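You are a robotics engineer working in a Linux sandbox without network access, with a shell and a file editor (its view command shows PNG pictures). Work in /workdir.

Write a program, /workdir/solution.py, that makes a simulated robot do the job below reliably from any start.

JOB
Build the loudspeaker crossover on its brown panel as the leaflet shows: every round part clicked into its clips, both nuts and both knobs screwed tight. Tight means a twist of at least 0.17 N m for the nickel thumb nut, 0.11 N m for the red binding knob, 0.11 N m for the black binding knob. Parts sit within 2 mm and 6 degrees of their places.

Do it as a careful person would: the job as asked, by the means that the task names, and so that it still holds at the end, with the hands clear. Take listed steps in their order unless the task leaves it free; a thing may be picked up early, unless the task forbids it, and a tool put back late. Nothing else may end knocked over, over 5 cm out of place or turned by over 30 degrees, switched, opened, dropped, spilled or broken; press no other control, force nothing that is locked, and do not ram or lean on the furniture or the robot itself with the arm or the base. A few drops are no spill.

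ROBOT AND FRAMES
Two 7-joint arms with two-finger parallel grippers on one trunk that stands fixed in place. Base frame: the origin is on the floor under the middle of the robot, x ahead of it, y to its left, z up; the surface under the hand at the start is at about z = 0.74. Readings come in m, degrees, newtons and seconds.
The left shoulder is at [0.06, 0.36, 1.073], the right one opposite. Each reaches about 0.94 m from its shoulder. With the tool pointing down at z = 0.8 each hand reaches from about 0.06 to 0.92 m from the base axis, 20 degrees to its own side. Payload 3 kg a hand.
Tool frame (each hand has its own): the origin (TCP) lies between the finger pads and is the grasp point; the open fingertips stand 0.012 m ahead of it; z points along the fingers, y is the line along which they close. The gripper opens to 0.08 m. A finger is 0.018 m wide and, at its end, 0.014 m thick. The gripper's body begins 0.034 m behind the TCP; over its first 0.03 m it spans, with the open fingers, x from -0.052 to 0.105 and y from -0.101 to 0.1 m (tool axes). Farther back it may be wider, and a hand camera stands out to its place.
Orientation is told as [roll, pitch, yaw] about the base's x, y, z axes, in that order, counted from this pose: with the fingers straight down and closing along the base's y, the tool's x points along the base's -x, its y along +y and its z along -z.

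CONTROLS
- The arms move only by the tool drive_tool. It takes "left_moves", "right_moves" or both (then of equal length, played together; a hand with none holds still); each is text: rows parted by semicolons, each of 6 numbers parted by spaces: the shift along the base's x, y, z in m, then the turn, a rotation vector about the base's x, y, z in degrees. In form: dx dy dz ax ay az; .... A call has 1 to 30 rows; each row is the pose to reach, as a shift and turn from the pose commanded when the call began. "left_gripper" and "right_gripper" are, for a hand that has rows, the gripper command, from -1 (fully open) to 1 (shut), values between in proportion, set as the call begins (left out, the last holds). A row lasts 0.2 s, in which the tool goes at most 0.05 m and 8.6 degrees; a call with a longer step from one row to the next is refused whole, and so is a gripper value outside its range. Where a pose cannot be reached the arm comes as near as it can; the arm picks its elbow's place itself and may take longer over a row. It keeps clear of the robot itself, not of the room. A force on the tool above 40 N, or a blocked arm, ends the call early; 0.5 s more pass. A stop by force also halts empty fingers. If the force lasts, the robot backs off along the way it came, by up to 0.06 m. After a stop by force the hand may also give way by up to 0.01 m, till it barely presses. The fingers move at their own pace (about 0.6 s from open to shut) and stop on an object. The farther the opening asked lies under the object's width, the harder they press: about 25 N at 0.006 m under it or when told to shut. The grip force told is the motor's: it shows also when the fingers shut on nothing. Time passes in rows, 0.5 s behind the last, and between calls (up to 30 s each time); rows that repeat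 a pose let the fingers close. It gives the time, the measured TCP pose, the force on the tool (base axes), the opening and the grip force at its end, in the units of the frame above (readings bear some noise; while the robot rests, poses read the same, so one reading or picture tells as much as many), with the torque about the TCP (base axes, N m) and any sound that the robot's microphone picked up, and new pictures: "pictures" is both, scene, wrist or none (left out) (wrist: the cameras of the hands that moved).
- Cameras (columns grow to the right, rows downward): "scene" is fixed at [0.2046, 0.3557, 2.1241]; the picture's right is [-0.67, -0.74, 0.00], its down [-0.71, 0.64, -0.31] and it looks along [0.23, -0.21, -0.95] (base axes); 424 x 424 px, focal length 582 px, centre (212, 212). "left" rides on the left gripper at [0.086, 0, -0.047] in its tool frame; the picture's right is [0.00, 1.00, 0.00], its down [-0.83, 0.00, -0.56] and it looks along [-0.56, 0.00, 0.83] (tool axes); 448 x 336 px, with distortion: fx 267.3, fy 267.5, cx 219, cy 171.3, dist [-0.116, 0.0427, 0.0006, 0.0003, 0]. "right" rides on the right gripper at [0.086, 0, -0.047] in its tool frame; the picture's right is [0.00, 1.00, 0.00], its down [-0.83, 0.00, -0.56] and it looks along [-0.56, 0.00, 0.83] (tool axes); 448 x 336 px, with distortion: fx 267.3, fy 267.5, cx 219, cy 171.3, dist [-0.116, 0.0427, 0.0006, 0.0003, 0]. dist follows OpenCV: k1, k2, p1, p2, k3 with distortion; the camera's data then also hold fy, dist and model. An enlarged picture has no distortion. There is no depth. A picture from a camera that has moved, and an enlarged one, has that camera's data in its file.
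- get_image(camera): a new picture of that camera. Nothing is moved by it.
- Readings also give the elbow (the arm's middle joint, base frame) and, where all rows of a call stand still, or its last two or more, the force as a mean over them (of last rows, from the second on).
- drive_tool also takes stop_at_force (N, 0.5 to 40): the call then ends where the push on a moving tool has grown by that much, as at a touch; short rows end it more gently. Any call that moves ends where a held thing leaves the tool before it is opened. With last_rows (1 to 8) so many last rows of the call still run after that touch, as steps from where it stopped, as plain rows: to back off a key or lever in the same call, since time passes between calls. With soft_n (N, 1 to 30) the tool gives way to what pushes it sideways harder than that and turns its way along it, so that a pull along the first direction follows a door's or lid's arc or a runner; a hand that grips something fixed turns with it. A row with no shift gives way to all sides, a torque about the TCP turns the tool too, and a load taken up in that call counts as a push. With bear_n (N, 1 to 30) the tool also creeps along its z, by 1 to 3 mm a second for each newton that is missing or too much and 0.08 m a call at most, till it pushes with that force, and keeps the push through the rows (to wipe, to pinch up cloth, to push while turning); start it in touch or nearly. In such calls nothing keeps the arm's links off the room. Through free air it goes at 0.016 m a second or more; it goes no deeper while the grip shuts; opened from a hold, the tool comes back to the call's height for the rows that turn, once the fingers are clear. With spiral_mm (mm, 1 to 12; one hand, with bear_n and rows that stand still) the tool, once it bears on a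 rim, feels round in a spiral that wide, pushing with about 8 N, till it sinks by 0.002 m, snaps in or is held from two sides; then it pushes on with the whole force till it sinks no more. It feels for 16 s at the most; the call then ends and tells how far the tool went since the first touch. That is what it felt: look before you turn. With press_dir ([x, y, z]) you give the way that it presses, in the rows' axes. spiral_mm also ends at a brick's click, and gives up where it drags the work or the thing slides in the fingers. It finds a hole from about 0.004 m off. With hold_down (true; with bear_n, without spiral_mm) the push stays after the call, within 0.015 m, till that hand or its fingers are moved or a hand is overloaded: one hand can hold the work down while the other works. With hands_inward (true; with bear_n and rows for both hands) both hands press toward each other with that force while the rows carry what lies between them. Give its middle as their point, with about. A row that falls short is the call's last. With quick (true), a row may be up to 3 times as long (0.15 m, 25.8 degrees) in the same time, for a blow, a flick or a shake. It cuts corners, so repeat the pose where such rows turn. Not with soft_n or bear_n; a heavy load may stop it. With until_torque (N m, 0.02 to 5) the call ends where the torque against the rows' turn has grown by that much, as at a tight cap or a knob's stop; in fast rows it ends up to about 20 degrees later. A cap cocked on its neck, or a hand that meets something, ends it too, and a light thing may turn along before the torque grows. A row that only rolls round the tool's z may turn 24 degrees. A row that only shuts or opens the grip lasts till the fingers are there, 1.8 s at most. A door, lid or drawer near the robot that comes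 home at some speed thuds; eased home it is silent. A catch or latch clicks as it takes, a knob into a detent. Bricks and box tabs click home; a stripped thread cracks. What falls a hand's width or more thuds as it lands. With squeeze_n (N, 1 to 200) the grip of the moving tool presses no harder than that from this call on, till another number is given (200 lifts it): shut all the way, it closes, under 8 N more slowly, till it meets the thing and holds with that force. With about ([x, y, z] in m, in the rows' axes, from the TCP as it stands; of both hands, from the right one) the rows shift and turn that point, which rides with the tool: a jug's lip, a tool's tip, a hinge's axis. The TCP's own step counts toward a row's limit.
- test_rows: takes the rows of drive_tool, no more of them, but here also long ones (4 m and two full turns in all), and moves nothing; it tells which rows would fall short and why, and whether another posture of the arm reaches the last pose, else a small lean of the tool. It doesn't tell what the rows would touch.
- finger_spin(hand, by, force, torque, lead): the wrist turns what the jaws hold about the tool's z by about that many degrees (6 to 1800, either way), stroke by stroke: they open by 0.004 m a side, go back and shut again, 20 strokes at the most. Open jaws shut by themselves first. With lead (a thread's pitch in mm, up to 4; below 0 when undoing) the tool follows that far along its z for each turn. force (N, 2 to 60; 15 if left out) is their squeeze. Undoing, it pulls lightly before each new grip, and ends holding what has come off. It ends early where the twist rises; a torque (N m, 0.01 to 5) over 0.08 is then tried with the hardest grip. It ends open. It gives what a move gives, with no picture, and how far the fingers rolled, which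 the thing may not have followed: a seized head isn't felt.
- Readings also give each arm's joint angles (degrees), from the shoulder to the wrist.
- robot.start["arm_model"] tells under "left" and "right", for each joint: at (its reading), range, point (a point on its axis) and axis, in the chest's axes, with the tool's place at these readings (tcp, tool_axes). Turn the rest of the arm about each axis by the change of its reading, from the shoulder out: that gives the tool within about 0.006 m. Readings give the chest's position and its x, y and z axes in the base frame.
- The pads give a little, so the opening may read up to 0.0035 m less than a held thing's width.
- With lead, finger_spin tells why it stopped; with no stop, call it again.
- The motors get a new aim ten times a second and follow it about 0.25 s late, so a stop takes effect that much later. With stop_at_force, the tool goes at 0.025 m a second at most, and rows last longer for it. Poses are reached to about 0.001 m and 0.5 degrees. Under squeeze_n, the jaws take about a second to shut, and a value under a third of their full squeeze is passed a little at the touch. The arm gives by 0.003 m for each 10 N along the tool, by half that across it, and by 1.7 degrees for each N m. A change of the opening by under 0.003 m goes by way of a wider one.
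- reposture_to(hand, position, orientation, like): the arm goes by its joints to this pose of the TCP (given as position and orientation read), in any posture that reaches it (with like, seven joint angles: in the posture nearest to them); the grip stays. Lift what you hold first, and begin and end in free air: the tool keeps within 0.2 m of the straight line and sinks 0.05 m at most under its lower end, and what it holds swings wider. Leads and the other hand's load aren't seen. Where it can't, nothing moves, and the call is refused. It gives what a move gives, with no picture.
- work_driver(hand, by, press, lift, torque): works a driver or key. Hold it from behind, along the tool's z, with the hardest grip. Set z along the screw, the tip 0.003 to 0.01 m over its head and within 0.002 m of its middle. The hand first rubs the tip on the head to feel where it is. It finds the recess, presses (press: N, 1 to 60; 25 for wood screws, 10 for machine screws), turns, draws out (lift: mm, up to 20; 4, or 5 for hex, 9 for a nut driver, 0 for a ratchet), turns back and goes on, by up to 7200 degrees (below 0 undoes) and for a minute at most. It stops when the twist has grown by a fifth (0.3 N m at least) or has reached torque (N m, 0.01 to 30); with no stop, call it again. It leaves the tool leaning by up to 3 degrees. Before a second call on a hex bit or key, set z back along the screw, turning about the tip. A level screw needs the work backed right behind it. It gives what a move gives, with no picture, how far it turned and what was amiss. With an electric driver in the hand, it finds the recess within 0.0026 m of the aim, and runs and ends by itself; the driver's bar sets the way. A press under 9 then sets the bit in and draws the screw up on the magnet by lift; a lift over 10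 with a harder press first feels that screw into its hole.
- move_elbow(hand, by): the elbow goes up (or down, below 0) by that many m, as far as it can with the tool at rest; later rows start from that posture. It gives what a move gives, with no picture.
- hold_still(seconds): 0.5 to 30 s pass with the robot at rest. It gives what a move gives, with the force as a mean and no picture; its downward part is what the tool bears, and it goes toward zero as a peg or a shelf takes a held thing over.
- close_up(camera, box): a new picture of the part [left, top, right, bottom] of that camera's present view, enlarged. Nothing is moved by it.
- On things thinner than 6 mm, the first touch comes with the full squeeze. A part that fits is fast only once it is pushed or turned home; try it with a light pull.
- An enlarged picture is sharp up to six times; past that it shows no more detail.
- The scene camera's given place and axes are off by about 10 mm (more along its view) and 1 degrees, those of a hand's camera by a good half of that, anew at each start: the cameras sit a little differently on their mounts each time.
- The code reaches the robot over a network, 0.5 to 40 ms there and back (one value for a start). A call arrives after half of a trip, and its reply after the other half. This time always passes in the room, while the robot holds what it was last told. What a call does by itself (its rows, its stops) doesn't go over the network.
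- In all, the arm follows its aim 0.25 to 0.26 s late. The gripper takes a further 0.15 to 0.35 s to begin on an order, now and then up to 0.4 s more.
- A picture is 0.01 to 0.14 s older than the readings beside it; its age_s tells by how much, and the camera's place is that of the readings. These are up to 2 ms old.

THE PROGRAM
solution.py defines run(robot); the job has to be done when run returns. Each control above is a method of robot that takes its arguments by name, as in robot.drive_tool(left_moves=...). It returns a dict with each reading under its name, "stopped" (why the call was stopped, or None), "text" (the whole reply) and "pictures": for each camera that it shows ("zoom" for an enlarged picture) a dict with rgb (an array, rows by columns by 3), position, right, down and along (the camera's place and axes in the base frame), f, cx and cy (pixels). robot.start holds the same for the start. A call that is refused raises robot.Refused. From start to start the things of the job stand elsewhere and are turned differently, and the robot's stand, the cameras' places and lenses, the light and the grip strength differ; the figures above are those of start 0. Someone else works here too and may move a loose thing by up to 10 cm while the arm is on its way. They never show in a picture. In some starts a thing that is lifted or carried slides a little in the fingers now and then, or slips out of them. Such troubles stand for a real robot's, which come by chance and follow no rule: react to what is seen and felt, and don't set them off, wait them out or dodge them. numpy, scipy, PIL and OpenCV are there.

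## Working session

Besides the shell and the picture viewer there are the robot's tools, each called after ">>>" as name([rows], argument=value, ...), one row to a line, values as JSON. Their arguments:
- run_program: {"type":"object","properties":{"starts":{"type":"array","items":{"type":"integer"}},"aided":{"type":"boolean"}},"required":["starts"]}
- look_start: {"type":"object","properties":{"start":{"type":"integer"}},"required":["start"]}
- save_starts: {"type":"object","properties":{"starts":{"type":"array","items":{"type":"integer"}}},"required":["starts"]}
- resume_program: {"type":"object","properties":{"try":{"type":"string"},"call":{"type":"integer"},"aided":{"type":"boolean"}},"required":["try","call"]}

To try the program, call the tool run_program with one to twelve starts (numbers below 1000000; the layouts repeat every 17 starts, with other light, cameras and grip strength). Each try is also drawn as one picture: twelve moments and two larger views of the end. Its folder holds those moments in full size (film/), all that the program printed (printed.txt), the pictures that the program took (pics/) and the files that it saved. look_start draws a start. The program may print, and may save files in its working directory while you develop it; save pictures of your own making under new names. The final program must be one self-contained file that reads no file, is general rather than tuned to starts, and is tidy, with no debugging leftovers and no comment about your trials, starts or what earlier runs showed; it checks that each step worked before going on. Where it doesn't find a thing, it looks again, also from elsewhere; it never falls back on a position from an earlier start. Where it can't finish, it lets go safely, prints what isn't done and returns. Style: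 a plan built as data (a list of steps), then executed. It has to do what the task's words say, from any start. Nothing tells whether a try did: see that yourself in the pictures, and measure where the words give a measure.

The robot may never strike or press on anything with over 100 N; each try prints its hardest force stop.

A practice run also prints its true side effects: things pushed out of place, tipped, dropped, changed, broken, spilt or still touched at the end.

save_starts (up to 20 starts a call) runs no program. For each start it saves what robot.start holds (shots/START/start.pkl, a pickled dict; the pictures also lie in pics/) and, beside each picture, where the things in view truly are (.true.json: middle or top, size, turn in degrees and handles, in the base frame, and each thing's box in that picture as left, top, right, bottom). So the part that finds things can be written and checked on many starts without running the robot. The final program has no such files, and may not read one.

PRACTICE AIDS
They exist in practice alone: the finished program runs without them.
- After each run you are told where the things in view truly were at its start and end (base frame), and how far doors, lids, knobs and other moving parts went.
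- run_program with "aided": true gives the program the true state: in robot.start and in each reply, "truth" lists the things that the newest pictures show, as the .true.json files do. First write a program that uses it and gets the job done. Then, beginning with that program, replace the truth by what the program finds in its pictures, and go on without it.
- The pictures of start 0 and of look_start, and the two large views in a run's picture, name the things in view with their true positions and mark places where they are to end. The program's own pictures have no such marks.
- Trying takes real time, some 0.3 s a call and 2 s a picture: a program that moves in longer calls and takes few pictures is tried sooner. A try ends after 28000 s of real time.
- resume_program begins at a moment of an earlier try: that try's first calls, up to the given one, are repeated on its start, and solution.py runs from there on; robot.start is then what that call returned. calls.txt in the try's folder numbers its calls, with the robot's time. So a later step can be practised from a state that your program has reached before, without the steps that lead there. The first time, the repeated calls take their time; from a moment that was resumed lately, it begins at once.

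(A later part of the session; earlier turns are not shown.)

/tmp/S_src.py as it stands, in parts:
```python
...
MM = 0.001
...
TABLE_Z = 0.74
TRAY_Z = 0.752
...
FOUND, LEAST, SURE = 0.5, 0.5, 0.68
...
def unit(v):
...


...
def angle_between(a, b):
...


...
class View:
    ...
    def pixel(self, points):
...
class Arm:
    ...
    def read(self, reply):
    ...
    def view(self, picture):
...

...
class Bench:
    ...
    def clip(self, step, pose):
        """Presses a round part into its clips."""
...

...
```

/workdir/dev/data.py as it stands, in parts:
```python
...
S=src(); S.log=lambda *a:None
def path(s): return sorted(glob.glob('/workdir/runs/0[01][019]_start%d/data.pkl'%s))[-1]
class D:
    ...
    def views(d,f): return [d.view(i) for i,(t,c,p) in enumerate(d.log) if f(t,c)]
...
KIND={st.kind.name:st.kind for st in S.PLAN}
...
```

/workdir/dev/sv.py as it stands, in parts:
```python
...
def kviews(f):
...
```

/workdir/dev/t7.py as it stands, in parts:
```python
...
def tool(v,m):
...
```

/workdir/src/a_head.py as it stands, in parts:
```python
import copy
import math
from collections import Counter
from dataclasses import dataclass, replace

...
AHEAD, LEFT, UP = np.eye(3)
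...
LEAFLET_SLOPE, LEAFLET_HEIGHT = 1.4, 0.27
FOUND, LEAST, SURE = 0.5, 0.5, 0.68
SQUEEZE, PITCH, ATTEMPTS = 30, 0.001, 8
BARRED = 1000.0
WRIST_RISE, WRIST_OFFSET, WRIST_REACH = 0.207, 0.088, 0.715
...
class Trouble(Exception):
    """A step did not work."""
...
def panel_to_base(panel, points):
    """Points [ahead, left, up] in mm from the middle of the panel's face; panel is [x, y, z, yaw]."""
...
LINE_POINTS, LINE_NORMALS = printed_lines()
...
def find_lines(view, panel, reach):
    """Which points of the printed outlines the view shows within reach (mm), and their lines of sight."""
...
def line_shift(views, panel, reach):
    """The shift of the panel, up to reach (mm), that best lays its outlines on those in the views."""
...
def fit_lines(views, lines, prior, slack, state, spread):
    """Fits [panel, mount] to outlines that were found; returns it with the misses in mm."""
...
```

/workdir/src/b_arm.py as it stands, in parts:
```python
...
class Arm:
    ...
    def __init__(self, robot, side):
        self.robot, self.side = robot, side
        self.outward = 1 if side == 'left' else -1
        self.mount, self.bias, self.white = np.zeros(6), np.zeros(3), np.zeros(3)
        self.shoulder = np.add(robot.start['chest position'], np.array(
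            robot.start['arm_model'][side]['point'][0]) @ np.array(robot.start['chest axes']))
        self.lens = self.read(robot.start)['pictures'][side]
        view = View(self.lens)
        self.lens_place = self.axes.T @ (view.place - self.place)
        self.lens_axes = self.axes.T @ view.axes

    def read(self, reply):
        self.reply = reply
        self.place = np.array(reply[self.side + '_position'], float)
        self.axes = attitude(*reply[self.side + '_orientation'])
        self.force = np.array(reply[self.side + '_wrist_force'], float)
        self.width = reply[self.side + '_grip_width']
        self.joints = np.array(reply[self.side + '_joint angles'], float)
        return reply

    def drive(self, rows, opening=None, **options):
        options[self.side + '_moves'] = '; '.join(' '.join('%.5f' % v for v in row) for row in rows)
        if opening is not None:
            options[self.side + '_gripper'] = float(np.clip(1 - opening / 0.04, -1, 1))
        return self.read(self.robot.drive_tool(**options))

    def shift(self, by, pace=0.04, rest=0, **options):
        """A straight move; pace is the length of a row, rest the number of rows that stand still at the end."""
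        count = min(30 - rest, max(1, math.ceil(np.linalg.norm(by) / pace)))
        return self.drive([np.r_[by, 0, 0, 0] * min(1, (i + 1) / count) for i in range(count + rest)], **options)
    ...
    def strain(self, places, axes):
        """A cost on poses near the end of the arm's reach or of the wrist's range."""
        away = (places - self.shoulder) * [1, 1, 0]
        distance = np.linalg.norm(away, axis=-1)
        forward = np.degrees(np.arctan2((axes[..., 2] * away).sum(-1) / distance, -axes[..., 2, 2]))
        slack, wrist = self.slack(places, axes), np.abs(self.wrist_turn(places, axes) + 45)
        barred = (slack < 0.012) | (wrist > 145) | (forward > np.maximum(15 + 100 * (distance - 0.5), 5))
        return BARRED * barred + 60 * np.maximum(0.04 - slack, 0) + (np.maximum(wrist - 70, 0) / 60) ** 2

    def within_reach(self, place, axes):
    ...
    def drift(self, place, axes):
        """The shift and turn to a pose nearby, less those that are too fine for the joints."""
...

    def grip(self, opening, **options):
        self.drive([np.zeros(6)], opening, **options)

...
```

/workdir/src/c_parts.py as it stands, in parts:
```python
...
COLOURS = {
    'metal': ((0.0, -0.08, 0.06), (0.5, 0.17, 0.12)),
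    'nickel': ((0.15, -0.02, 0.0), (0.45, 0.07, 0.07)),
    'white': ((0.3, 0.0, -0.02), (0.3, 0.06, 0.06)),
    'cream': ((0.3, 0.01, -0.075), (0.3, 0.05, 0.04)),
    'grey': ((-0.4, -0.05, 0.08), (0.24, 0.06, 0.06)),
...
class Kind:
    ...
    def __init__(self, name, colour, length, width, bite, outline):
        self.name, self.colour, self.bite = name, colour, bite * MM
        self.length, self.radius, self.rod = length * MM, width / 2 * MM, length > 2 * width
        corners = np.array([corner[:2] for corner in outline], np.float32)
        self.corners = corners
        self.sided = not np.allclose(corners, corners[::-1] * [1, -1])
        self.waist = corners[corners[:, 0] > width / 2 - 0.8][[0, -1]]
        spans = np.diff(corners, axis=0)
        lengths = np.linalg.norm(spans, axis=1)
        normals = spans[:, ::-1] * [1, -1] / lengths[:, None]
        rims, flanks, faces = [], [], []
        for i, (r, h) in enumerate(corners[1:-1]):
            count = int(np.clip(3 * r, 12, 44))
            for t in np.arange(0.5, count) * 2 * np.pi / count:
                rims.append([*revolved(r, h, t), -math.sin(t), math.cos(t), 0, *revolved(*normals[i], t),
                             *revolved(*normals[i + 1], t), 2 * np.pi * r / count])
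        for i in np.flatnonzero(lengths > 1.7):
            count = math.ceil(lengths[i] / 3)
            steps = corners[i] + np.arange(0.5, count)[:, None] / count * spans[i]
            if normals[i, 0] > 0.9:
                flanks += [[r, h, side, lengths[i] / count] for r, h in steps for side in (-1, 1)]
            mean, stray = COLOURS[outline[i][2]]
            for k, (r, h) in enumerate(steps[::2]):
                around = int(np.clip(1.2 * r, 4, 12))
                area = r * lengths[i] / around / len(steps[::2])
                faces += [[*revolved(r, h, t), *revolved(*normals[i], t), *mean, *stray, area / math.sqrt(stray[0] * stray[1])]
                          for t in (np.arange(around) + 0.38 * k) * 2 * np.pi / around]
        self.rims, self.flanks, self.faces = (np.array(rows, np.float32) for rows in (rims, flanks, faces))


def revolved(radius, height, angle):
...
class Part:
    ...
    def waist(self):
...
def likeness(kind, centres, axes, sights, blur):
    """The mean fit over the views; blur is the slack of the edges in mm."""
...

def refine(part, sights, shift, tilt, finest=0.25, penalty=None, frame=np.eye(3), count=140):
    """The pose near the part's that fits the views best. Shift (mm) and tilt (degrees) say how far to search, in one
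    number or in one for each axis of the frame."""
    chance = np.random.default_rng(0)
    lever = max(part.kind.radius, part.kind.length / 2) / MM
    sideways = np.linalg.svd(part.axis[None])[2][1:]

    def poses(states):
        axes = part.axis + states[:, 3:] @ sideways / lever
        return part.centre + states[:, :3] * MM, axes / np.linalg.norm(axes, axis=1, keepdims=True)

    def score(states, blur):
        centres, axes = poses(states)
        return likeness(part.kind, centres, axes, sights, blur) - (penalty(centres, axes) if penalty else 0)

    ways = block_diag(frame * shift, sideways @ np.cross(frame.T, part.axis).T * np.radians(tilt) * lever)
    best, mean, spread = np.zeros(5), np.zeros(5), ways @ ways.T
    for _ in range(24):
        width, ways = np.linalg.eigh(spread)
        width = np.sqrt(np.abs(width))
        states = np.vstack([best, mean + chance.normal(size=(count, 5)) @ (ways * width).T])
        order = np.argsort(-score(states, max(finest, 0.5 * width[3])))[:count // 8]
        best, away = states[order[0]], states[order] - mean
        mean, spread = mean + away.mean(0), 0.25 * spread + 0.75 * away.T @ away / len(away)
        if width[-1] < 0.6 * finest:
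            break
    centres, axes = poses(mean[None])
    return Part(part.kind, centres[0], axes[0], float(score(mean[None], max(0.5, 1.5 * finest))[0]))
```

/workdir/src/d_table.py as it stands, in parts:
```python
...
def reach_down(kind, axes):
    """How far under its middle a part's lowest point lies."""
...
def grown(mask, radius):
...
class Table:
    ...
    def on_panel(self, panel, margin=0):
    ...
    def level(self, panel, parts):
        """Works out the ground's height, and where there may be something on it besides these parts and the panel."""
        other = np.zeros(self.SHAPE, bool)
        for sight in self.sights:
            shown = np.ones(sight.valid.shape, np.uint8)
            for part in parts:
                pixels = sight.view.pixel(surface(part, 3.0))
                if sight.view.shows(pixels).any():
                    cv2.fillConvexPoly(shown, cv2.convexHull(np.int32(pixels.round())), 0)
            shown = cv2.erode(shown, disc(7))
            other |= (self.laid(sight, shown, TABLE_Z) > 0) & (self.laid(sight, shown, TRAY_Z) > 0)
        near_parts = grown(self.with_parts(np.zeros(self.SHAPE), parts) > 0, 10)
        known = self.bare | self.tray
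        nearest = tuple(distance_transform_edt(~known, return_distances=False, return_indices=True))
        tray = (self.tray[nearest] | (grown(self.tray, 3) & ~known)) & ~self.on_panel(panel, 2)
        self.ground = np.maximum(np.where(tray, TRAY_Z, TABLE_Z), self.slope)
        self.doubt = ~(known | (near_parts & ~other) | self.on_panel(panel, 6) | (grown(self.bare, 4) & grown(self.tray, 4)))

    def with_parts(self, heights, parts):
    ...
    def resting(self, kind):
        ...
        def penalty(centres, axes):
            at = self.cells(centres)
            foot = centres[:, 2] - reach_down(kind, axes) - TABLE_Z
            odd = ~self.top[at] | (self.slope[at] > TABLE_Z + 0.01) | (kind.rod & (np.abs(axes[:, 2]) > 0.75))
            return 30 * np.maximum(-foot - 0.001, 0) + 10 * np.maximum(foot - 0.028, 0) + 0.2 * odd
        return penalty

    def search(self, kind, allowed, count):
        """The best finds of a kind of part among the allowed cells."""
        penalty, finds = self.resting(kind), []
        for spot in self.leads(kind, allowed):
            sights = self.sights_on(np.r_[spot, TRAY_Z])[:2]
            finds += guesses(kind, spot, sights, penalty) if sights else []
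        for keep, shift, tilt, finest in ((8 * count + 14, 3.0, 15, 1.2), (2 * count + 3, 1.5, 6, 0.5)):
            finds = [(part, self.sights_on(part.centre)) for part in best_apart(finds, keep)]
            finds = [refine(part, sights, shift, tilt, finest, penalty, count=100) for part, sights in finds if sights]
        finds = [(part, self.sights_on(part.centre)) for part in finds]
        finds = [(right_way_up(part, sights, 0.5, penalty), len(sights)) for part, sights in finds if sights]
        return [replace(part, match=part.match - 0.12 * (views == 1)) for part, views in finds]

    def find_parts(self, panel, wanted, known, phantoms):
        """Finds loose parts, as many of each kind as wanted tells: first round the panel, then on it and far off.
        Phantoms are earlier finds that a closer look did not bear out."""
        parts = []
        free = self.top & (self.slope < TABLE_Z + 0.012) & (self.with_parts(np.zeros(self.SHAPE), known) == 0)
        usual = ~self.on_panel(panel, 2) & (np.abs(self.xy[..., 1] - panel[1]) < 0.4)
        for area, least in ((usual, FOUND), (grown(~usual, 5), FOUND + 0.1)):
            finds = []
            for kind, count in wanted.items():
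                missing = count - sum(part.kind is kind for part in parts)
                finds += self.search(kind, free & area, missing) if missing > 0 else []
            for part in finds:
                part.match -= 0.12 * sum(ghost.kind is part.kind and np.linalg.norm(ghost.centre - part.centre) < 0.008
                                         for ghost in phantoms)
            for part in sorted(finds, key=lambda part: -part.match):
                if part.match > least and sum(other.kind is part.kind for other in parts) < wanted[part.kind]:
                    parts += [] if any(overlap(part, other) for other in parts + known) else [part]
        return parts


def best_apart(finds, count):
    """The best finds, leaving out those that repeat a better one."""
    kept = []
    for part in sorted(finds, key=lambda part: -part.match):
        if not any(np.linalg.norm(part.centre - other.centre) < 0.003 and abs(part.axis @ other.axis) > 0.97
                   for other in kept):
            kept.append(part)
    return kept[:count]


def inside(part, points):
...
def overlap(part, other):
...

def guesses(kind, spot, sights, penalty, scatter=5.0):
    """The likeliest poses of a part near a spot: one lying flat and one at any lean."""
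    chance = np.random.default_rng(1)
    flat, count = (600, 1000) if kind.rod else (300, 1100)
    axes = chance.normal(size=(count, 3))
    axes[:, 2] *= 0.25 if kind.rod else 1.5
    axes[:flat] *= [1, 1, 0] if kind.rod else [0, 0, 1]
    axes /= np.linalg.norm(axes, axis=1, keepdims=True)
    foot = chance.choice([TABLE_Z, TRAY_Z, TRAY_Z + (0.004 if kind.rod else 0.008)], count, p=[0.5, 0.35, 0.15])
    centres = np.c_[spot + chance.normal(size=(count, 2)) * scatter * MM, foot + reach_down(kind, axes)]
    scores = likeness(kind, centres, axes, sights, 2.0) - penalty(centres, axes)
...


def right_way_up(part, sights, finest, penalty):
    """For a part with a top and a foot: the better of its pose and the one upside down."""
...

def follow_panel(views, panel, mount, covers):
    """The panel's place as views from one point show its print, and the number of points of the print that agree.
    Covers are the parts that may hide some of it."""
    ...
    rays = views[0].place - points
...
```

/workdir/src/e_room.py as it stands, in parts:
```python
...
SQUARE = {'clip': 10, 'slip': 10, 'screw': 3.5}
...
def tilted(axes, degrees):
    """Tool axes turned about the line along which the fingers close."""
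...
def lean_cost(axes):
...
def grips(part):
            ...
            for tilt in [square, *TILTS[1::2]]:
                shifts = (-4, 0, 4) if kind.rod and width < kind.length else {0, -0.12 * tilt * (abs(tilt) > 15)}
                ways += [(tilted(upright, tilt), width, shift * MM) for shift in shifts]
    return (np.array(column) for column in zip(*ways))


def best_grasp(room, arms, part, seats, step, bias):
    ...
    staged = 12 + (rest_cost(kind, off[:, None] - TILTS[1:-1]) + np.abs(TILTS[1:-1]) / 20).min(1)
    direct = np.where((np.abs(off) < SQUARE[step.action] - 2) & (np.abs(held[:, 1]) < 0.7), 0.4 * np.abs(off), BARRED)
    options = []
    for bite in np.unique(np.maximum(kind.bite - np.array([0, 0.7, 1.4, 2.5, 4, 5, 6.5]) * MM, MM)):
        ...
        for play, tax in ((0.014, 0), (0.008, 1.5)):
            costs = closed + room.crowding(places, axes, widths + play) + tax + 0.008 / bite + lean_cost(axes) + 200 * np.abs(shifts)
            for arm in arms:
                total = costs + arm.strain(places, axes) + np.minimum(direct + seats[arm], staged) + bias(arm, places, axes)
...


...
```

View /workdir/v/a.png

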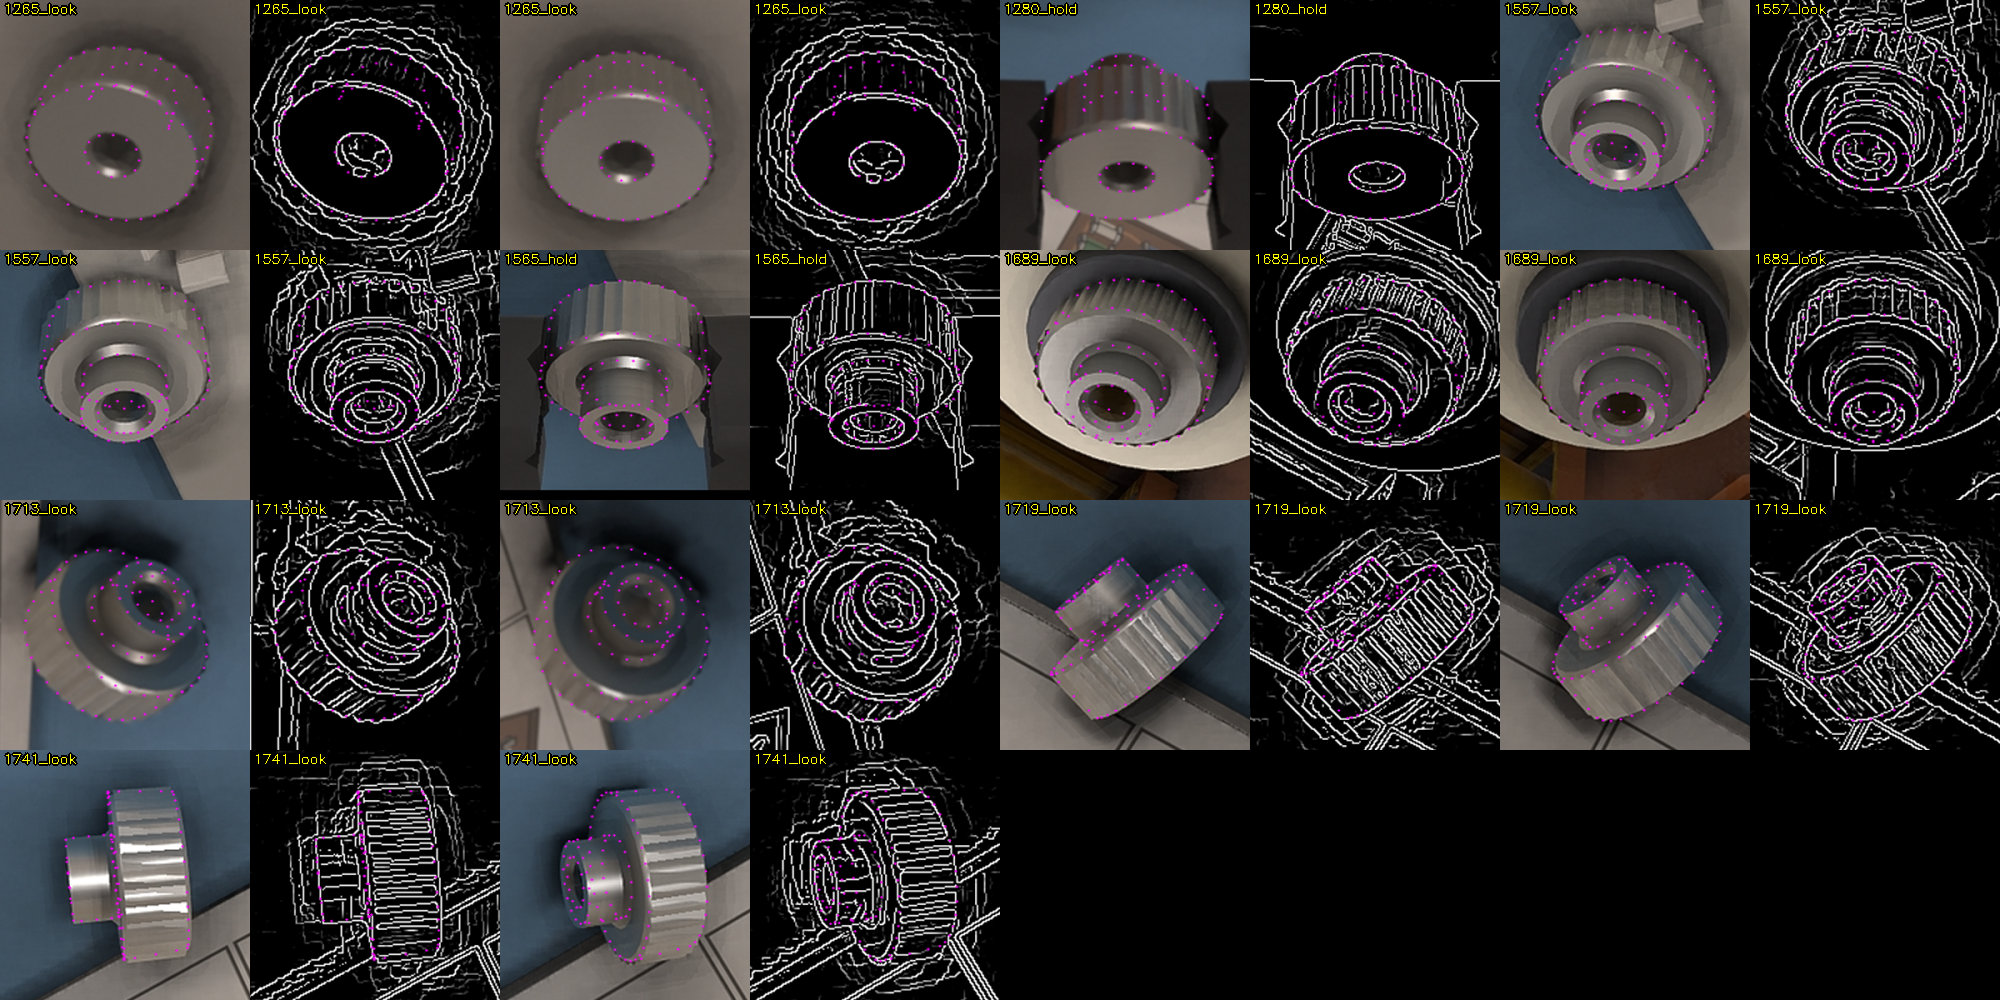

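```bash
cd /workdir && python3 - <<'E'
p='/workdir/src/c_parts.py'; s=open(p).read()
s=s.replace("        self.corners = corners\n","        self.corners, self.colours = corners, [corner[2] for corner in outline]\n")
s=s.replace('''def refine(part,''','''def end_pattern(part, sight):
    """How well the rings on the end of a part that faces the camera agree with the view, from -1 to 1."""
    kind, toward = part.kind, unit(sight.view.place - part.centre) @ part.axis
    points, colours = [], []
    for (r, h), (next_r, next_h), colour in zip(kind.corners, kind.corners[1:], kind.colours):
        if min(h * np.sign(toward), next_h * np.sign(toward)) > kind.length / MM / 2 - 0.6:
            for radius in np.arange(min(r, next_r) + 0.5, max(r, next_r) - 0.4, 0.7):
                points += [revolved(radius, h, t) for t in np.arange(0, 2 * np.pi, 0.8 / radius)]
            colours += [COLOURS[colour][0]] * (len(points) - len(colours))
    frame = np.vstack([np.linalg.svd(part.axis[None])[2][1:], part.axis])
    pixels = np.float32(sight.view.pixel(part.centre + np.array(points) @ frame * MM))
    shown = cv2.remap(sight.colour, pixels[None], None, cv2.INTER_LINEAR, borderMode=cv2.BORDER_REPLICATE)[0]
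    return abs(toward) * unit((shown - shown.mean(0)).ravel()) @ unit((colours - np.mean(colours, 0)).ravel())


def refine(part,''')
open(p,'w').write(s)

p='/workdir/src/d_table.py'; s=open(p).read()
old=s[s.index("def guesses("):s.index("def follow_panel")]
s=s.replace(old,'''def guesses(kind, spot, sights, penalty, scatter=5.0, count=500, seed=1):
    """The likeliest poses of a part near a spot: one lying, one at any lean and, unless it is a rod, one standing."""
    chance, finds = np.random.default_rng(seed), []
    for spread in [(1, 1, 0), (1, 1, 0.25)] if kind.rod else [(1, 1, 0), (1, 1, 1.5), (0, 0, 1)]:
        axes = chance.normal(size=(count, 3)) * spread
        axes /= np.linalg.norm(axes, axis=1, keepdims=True)
        foot = chance.choice([TABLE_Z, TRAY_Z, TRAY_Z + (0.004 if kind.rod else 0.008)], count, p=[0.5, 0.35, 0.15])
        centres = np.c_[spot + chance.normal(size=(count, 2)) * scatter * MM, foot + reach_down(kind, axes)]
        scores = likeness(kind, centres, axes, sights, 2.0) - penalty(centres, axes)
        finds.append(Part(kind, centres[scores.argmax()], axes[scores.argmax()], scores.max()))
    return finds


def likeliest(parts, sights, finest, penalty):
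    """The best of some poses of a part. One with a top and a foot is also tried the other way up."""
    best = max(parts, key=lambda part: part.match)
    if not best.kind.sided:
        return best
    parts = best_apart([part for part in parts if part.match > best.match - 0.12], 3)
    parts += [refine(Part(part.kind, 2 * part.waist() - part.centre, -part.axis), sights, 1.5, 8, finest, penalty)
              for part in parts]
    return max(parts, key=lambda part: part.match + 0.25 * np.mean([end_pattern(part, sight) for sight in sights]))


def close_fit(part, sights, penalty):
    """The pose of a part as close views show it, searched more widely where it isn't plainly as expected. Its match is
    that of the view which agrees least."""
    tries = [refine(part, sights, 1.5, 4)]
    if tries[0].match < SURE + 0.15 * part.kind.sided:
        wide = [guess for seed in range(3) for guess in guesses(part.kind, part.centre[:2], sights, penalty,
                                                                 3.0 + 3 * seed, 1000, seed)]
        tries += [refine(refine(guess, sights, 4, 15, 1.0, penalty), sights, 1.5, 5) for guess in [part] + wide]
    found = likeliest(tries, sights, 0.25, None)
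    return replace(found, match=min(likeness(found.kind, found.centre[None], found.axis[None], [sight], 0.5)[0]
                                    for sight in sights))


''')
s=s.replace("right_way_up(part, sights, 0.5, penalty)","likeliest([part], sights, 0.5, penalty)")
s=s.replace('''            odd = ~self.top[at] | (self.slope[at] > TABLE_Z + 0.01) | (kind.rod & (np.abs(axes[:, 2]) > 0.75))
            return 30 * np.maximum(-foot - 0.001, 0) + 10 * np.maximum(foot - 0.028, 0) + 0.2 * odd''','''            odd = ~self.top[at] | (self.slope[at] > TABLE_Z + 0.01)
            steep = kind.rod * np.clip(np.abs(axes[:, 2]) - 0.35, 0, 0.5)
            return 30 * np.maximum(-foot - 0.001, 0) + 10 * np.maximum(foot - 0.028, 0) + 0.2 * odd + 0.4 * steep''')
open(p,'w').write(s)
E
cat > dev/t22.py <<'E'
"""Refits close looks of runs from a wrong start; compares with the truth."""
import sys; sys.path.insert(0,'/workdir/dev')
from sv import *
from multiprocessing import Pool
def pen(kind):
    def f(c,a):
        foot=c[:,2]-S.reach_down(kind,a)-.74
        return 30*np.maximum(-foot-.001,0)+10*np.maximum(foot-.028,0)
    return f
def one(f):
    r,sg=kviews(f); name,c,a,m=r['part']; t=r['truth']
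    if t is None or not KIND[name].sided: return
    t0=time.time(); out=[]
    for ax in (a,-a):
        p=S.close_fit(S.Part(KIND[name],c,ax),sg,pen(KIND[name]))
        out.append('%.2f pat %.2f tilt %.0f err %.1f'%(p.match,np.mean([S.end_pattern(p,s) for s in sg]),S.angle_between(p.axis,S.UP),np.linalg.norm(p.centre-t['centre'])*1000))
    print(f[5:],name[:6],'true tilt',t['tilt'],'|',' | '.join(out),'t%.0f'%(time.time()-t0),flush=True)
if __name__=='__main__':
    with Pool(2) as p: p.map(one,sorted(glob.glob('runs/%s*/k*_look.pkl'%sys.argv[1])),1)
E
OMP_NUM_THREADS=1 timeout 550 python3 dev/t22.py 021
```

```text
021_start16/k1054_look.pkl red bi true tilt 0 | 0.65 pat 0.53 tilt 1 err 0.6 | 0.65 pat 0.53 tilt 1 err 0.6 t1
021_start16/k0941_look.pkl red bi true tilt 0 | 0.76 pat 0.60 tilt 1 err 0.5 | 0.76 pat 0.60 tilt 1 err 0.5 t2
021_start16/k1265_look.pkl nickel true tilt 0 | 0.92 pat 0.66 tilt 1 err 1.1 | 0.92 pat 0.66 tilt 1 err 1.1 t1
021_start16/k1395_look.pkl nickel true tilt 90 | 0.41 pat 0.02 tilt 39 err 166.5 | 0.41 pat 0.02 tilt 39 err 166.5 t2
021_start16/k1417_look.pkl nickel true tilt 0 | 0.90 pat 0.64 tilt 1 err 1.1 | 0.90 pat 0.64 tilt 1 err 1.1 t1
021_start16/k1534_look.pkl nickel true tilt 180 | 0.45 pat 0.13 tilt 36 err 88.4 | 0.45 pat 0.13 tilt 36 err 88.3 t2
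021_start16/k1557_look.pkl nickel true tilt 180 | 0.75 pat 0.20 tilt 175 err 1.1 | 0.75 pat 0.20 tilt 175 err 1.1 t3
021_start16/k1689_look.pkl nickel true tilt 180 | 0.74 pat 0.62 tilt 179 err 1.5 | 0.75 pat 0.66 tilt 179 err 0.4 t2
021_start16/k1713_look.pkl nickel true tilt 90 | 0.59 pat 0.38 tilt 90 err 1.2 | 0.59 pat 0.38 tilt 90 err 1.2 t2
021_start16/k1719_look.pkl nickel true tilt 90 | 0.59 pat -0.16 tilt 22 err 4.4 | 0.59 pat -0.19 tilt 26 err 5.0 t2
021_start16/k1723_look.pkl nickel true tilt 90 | 0.67 pat 0.02 tilt 91 err 1.5 | 0.67 pat 0.02 tilt 91 err 1.5 t2
021_start16/k1735_look.pkl nickel true tilt 90 | 0.57 pat 0.20 tilt 81 err 2.5 | 0.57 pat 0.20 tilt 81 err 2.5 t3
021_start16/k1741_look.pkl nickel true tilt 90 | 0.61 pat -0.01 tilt 61 err 5.3 | 0.61 pat -0.01 tilt 61 err 5.3 t2
```

```bash
cd /workdir && python3 - <<'E'
p='/workdir/src/d_table.py'; s=open(p).read()
old=s[s.index("        wide = [guess for seed in range(3)"):s.index("    found = likeliest(tries")]
s=s.replace(old,'''        wide = [part] + guesses(part.kind, part.centre[:2], sights, penalty, 8.0, 1500)
        tries += [refine(refine(guess, sights, 4, 15, 1.0, penalty), sights, 1.5, 5) for guess in wide]
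    best = max(tries, key=lambda part: part.match)
    if best.match < SURE + 0.15 * part.kind.sided and not part.kind.rod:
        turned = [replace(best, axis=unit(revolved(1, rise, t))) for rise in (-1, 0, 1) for t in np.arange(10) * np.pi / 5]
        turned = best_apart([refine(guess, sights, 3, 15, 0.6, penalty, count=100) for guess in turned], 4)
        tries += [refine(guess, sights, 1.5, 5) for guess in turned]
''')
s=s.replace("scatter=5.0, count=500, seed=1):","scatter=5.0, count=500):").replace("np.random.default_rng(seed), []","np.random.default_rng(1), []")
open(p,'w').write(s)
E
OMP_NUM_THREADS=1 timeout 550 python3 dev/t22.py 021
```

```text
021_start16/k0941_look.pkl red bi true tilt 0 | 0.76 pat 0.60 tilt 1 err 0.5 | 0.77 pat 0.60 tilt 1 err 0.5 t2
021_start16/k1054_look.pkl red bi true tilt 0 | 0.65 pat 0.53 tilt 1 err 0.6 | 0.65 pat 0.53 tilt 1 err 0.6 t3
021_start16/k1265_look.pkl nickel true tilt 0 | 0.92 pat 0.66 tilt 1 err 1.1 | 0.92 pat 0.66 tilt 1 err 1.1 t1
021_start16/k1417_look.pkl nickel true tilt 0 | 0.90 pat 0.64 tilt 1 err 1.1 | 0.90 pat 0.64 tilt 1 err 1.1 t1
021_start16/k1395_look.pkl nickel true tilt 90 | 0.41 pat 0.02 tilt 39 err 166.5 | 0.41 pat 0.02 tilt 39 err 166.5 t4
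021_start16/k1534_look.pkl nickel true tilt 180 | 0.45 pat 0.13 tilt 36 err 88.4 | 0.45 pat 0.13 tilt 36 err 88.4 t4
021_start16/k1557_look.pkl nickel true tilt 180 | 0.75 pat 0.20 tilt 174 err 1.1 | 0.75 pat 0.20 tilt 174 err 1.1 t4
021_start16/k1689_look.pkl nickel true tilt 180 | 0.75 pat 0.66 tilt 179 err 0.4 | 0.75 pat 0.66 tilt 179 err 0.4 t4
021_start16/k1713_look.pkl nickel true tilt 90 | 0.59 pat 0.39 tilt 90 err 0.6 | 0.59 pat 0.39 tilt 90 err 0.6 t3
021_start16/k1719_look.pkl nickel true tilt 90 | 0.71 pat 0.08 tilt 88 err 0.5 | 0.71 pat 0.08 tilt 88 err 0.5 t4
021_start16/k1723_look.pkl nickel true tilt 90 | 0.67 pat 0.02 tilt 91 err 1.5 | 0.67 pat 0.02 tilt 91 err 1.5 t4
021_start16/k1735_look.pkl nickel true tilt 90 | 0.57 pat 0.20 tilt 81 err 2.5 | 0.57 pat 0.20 tilt 81 err 2.5 t4
021_start16/k1741_look.pkl nickel true tilt 90 | 0.58 pat 0.11 tilt 89 err 1.0 | 0.58 pat 0.11 tilt 89 err 1.0 t4
```

```bash
cd /workdir && python3 - <<'E'
def edit(p, pairs):
    s=open(p).read()
    for a,b in pairs:
        if isinstance(a,tuple):
            i=s.index(a[0]); j=s.index(a[1],i) if a[1] else len(s); s=s[:i]+b+s[j:]
        else:
            assert s.count(a)==1,(p,a,s.count(a)); s=s.replace(a,b)
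    open(p,'w').write(s)
open('dev/edit.py','w').write('''def edit(p, pairs):
    s=open(p).read()
    for a,b in pairs:
        if isinstance(a,tuple):
            i=s.index(a[0]); j=s.index(a[1],i) if a[1] else len(s); s=s[:i]+b+s[j:]
        else:
            assert s.count(a)==1,(p,a,s.count(a)); s=s.replace(a,b)
    open(p,'w').write(s)
''')
edit('src/a_head.py',[
("FOUND, LEAST, SURE = 0.5, 0.5, 0.68\nSQUEEZE, PITCH, ATTEMPTS = 30, 0.001, 8\n",
 "LEAST, LIKELY, SURE = 0.5, 0.62, 0.68\nSQUEEZE, CLIP_FORCE, POST_FORCE = 30, 28, 6\nGIVE = np.array([0.15, 0.15, 0.3]) * MM\nPITCH, THREAD = 0.001, 0.0067\nATTEMPTS = 14\n"),
])
edit('src/b_arm.py',[
("        self.mount, self.bias, self.white = np.zeros(6), np.zeros(3), np.zeros(3)\n","        self.mount, self.bias, self.white = np.zeros(6), np.zeros(3), np.zeros(3)\n        self.unloaded, self.heard = np.zeros(3), []\n"),
("        self.force = np.array(reply[self.side + '_wrist_force'], float)\n","""        self.force = np.array(reply.get(self.side + '_mean force', reply[self.side + '_wrist_force']), float)
        self.heard += [sound for line in reply['text'].splitlines() if line.startswith('heard')
                       for sound in re.findall('snap|pop', line)]
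"""),
("        return self.read(self.robot.drive_tool(**options))\n","""        try:
            return self.read(self.robot.drive_tool(**options))
        except self.robot.Refused as error:
            raise Trouble('a move of the %s arm was refused' % self.side) from error
"""),
("        return BARRED * barred + 60 * np.maximum(0.04 - slack, 0) + (np.maximum(wrist - 70, 0) / 60) ** 2\n",
"""        across = np.maximum(-self.outward * places[..., 1] - 0.2, 0)
        return BARRED * barred + 60 * np.maximum(0.04 - slack, 0) + 60 * across + (np.maximum(wrist - 70, 0) / 60) ** 2
"""),
("    def grip(self, opening, **options):",'''    def tare(self):
        """Takes the force on the tool, as it stands free, for no load."""
        self.shift(np.zeros(3), rest=2)
        self.unloaded = self.force

    def press(self, place, axes, limit):
        """Pushes down to a pose a little at a time, till it is there or pushes with the limit (N). It gives way to
        what pushes it aside."""
        line = place[:2]
        for _ in range(40):
            load, left = self.force - self.unloaded, self.place[2] - place[2]
            trace('press', ((self.place - place) * 1000).round(1), load.round(1), self.reply[self.side + '_torque'], self.width, self.heard)  #DEV
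            if left < 0.0004 or load[2] > limit:
                return
            by = np.zeros(6)
            if np.linalg.norm(load[:2]) > 2:
                by[:2] = GIVE[:2] * load[:2] + 0.0002 * unit(load[:2])
                line = self.place[:2] + 0.0003 * unit(load[:2])
            elif load[2] < 3:
                by = 0.8 * self.drift(np.r_[line, self.place[2]], axes)
            by[2] = -min(left, 0.003, (limit + 1.5 - load[2]) * GIVE[2])
            if self.drive([by / 2, by, by, by])['stopped']:
                raise Trouble('the %s arm was stopped while it pressed' % self.side)

    def ease(self):
        """Takes the load off the tool."""
        self.shift(GIVE * (self.force - self.unloaded), pace=0.003, rest=2)

    def tug(self):
        """Pulls up lightly; tells whether the held thing is fast."""
        self.ease()
        height = self.place[2]
        for _ in range(8):
            self.shift(0.0006 * UP, rest=3)
            trace('tug', round((self.place[2] - height) * 1000, 1), (self.force - self.unloaded).round(1))  #DEV
            if self.force[2] - self.unloaded[2] < -1.8:
                self.shift(-0.0012 * UP)
                return True
            if self.place[2] > height + 0.0018:
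                break
        return False

    def raise_elbow(self):
        """Brings the elbow back up where turning the wrist has swung it aside."""
        self.read(self.robot.move_elbow(hand=self.side, by=0.3))

    def grip(self, opening, **options):'''),
])
edit('src/a_head.py',[("import math\n","import math\nimport re\n")])
edit('src/d_table.py',[
(("        for area, least in ((usual, FOUND)","def best_apart"),'''        for area, handicap, least in ((usual, 0, LIKELY), (grown(~usual, 5), 0.08, LEAST)):
            for kind, count in wanted.items():
                missing = count - sum(part.kind is kind for part in parts)
                for part in self.search(kind, free & area, missing) if missing > 0 else []:
                    refuted = sum(ghost.kind is kind and np.linalg.norm(ghost.centre - part.centre) < 0.008
                                  for ghost in phantoms)
                    finds.append(replace(part, match=part.match - handicap - 0.12 * refuted))
            for part in sorted(finds, key=lambda part: -part.match):
                if part.match > least and sum(other.kind is part.kind for other in parts) < wanted[part.kind]:
                    parts += [] if any(overlap(part, other) for other in parts + known) else [part]
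        return parts


'''),
("        parts = []\n        free","        parts, finds = [], []\n        free"),
("        self.ground = np.maximum(np.where(tray, TRAY_Z, TABLE_Z), self.slope)\n        self.doubt = ~(known | (near_parts & ~other) | self.on_panel(panel, 6) | (grown(self.bare, 4) & grown(self.tray, 4)))\n",
"""        self.ground = np.max([np.where(tray, TRAY_Z, TABLE_Z), self.slope, self.cradles], 0)
        rims = grown(self.bare, 4) & grown(self.tray, 4)
        self.doubt = ~(known | rims | (near_parts & ~other) | self.on_panel(panel, 6) | grown(self.cradles > 0, 6))
"""),
(("def follow_panel",None),'''def follow_panel(views, panel, mount, covers, yaws):
    """The panel's place as views from one point show its print, and the number of points of the print that agree.
    Covers are the parts that may hide some of it, yaws the turns from its last place that are tried."""
    points = panel_to_base(panel, LINE_POINTS)
    rays = views[0].place - points
    ways = (points[:, None] + (rays / rays[:, 2:])[:, None] * np.arange(0.5, 90, 2)[:, None] * MM).reshape(-1, 3)
    hidden = np.zeros(len(points), bool)
    for part in covers:
        hidden |= inside(part, ways).reshape(len(points), -1).any(1)

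    def fit(start, bonus):
        state = prior = np.r_[start, mount]
        slack = np.r_[0.002, 0.002, 0.0004, 0.003, 1e-7 * np.ones(6)]
        for width in (2.5, 1.5, 1):
            lines = [find_lines(view, state[:4], width) for view in views]
            lines = [(which[~hidden[which]], sight[~hidden[which]]) for which, sight in lines]
            state, misses = fit_lines(views, lines, prior, slack, state, 0.2 * width)
        return np.r_[state[:2], panel[2], state[3]], bonus * (misses < 0.3).sum()

    turned = [panel + [0, 0, 0, math.radians(yaw)] for yaw in yaws]
    fits = [fit(panel, 1.1)] + [fit(start + line_shift(views, start, 14), 1.0) for start in turned]
    return max(fits, key=lambda fit: fit[1])
'''),
])
edit('src/e_room.py',[
("""                shifts = (-4, 0, 4) if kind.rod and width < kind.length else {0, -0.12 * tilt * (abs(tilt) > 15)}
                ways += [(tilted(upright, tilt), width, shift * MM) for shift in shifts]
""","""                shifts = range(-16, 17, 4) if kind.rod and width < kind.length else (-7, -4, -2, 0, 2, 4, 7)
                axes = tilted(upright, tilt)
                ways += [(axes, width, shift * MM) for shift in shifts]
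"""),
("    direct = np.where((np.abs(off) < SQUARE[step.action] - 2) & (np.abs(held[:, 1]) < 0.7), 0.4 * np.abs(off), BARRED)\n",
"""    square = (np.abs(off) < SQUARE[step.action] - 2) & (np.abs(held[:, 1]) < 0.7)
    direct = np.where(square & (np.abs(shifts) < (0.005 if kind.rod else 0.001)), 0.4 * np.abs(off), BARRED)
    aside = 200 * np.abs(shifts + (not kind.rod) * np.clip(-0.007 * axes[:, 2, 0], -0.005, 0.005) * -1)
"""),
(" + lean_cost(axes) + 200 * np.abs(shifts)\n"," + lean_cost(axes) + aside\n"),
])
E
python3 - <<'E'
import sys; sys.path.insert(0,'/workdir/dev')
from data import *
a=S.tilted(S.TOOL_DOWN,30.); print(a, 'shift was', -0.12*30)
E
```

```text
[[-0.866  0.    -0.5  ]
 [ 0.     1.     0.   ]
 [ 0.5    0.    -0.866]] shift was -3.5999999999999996
```

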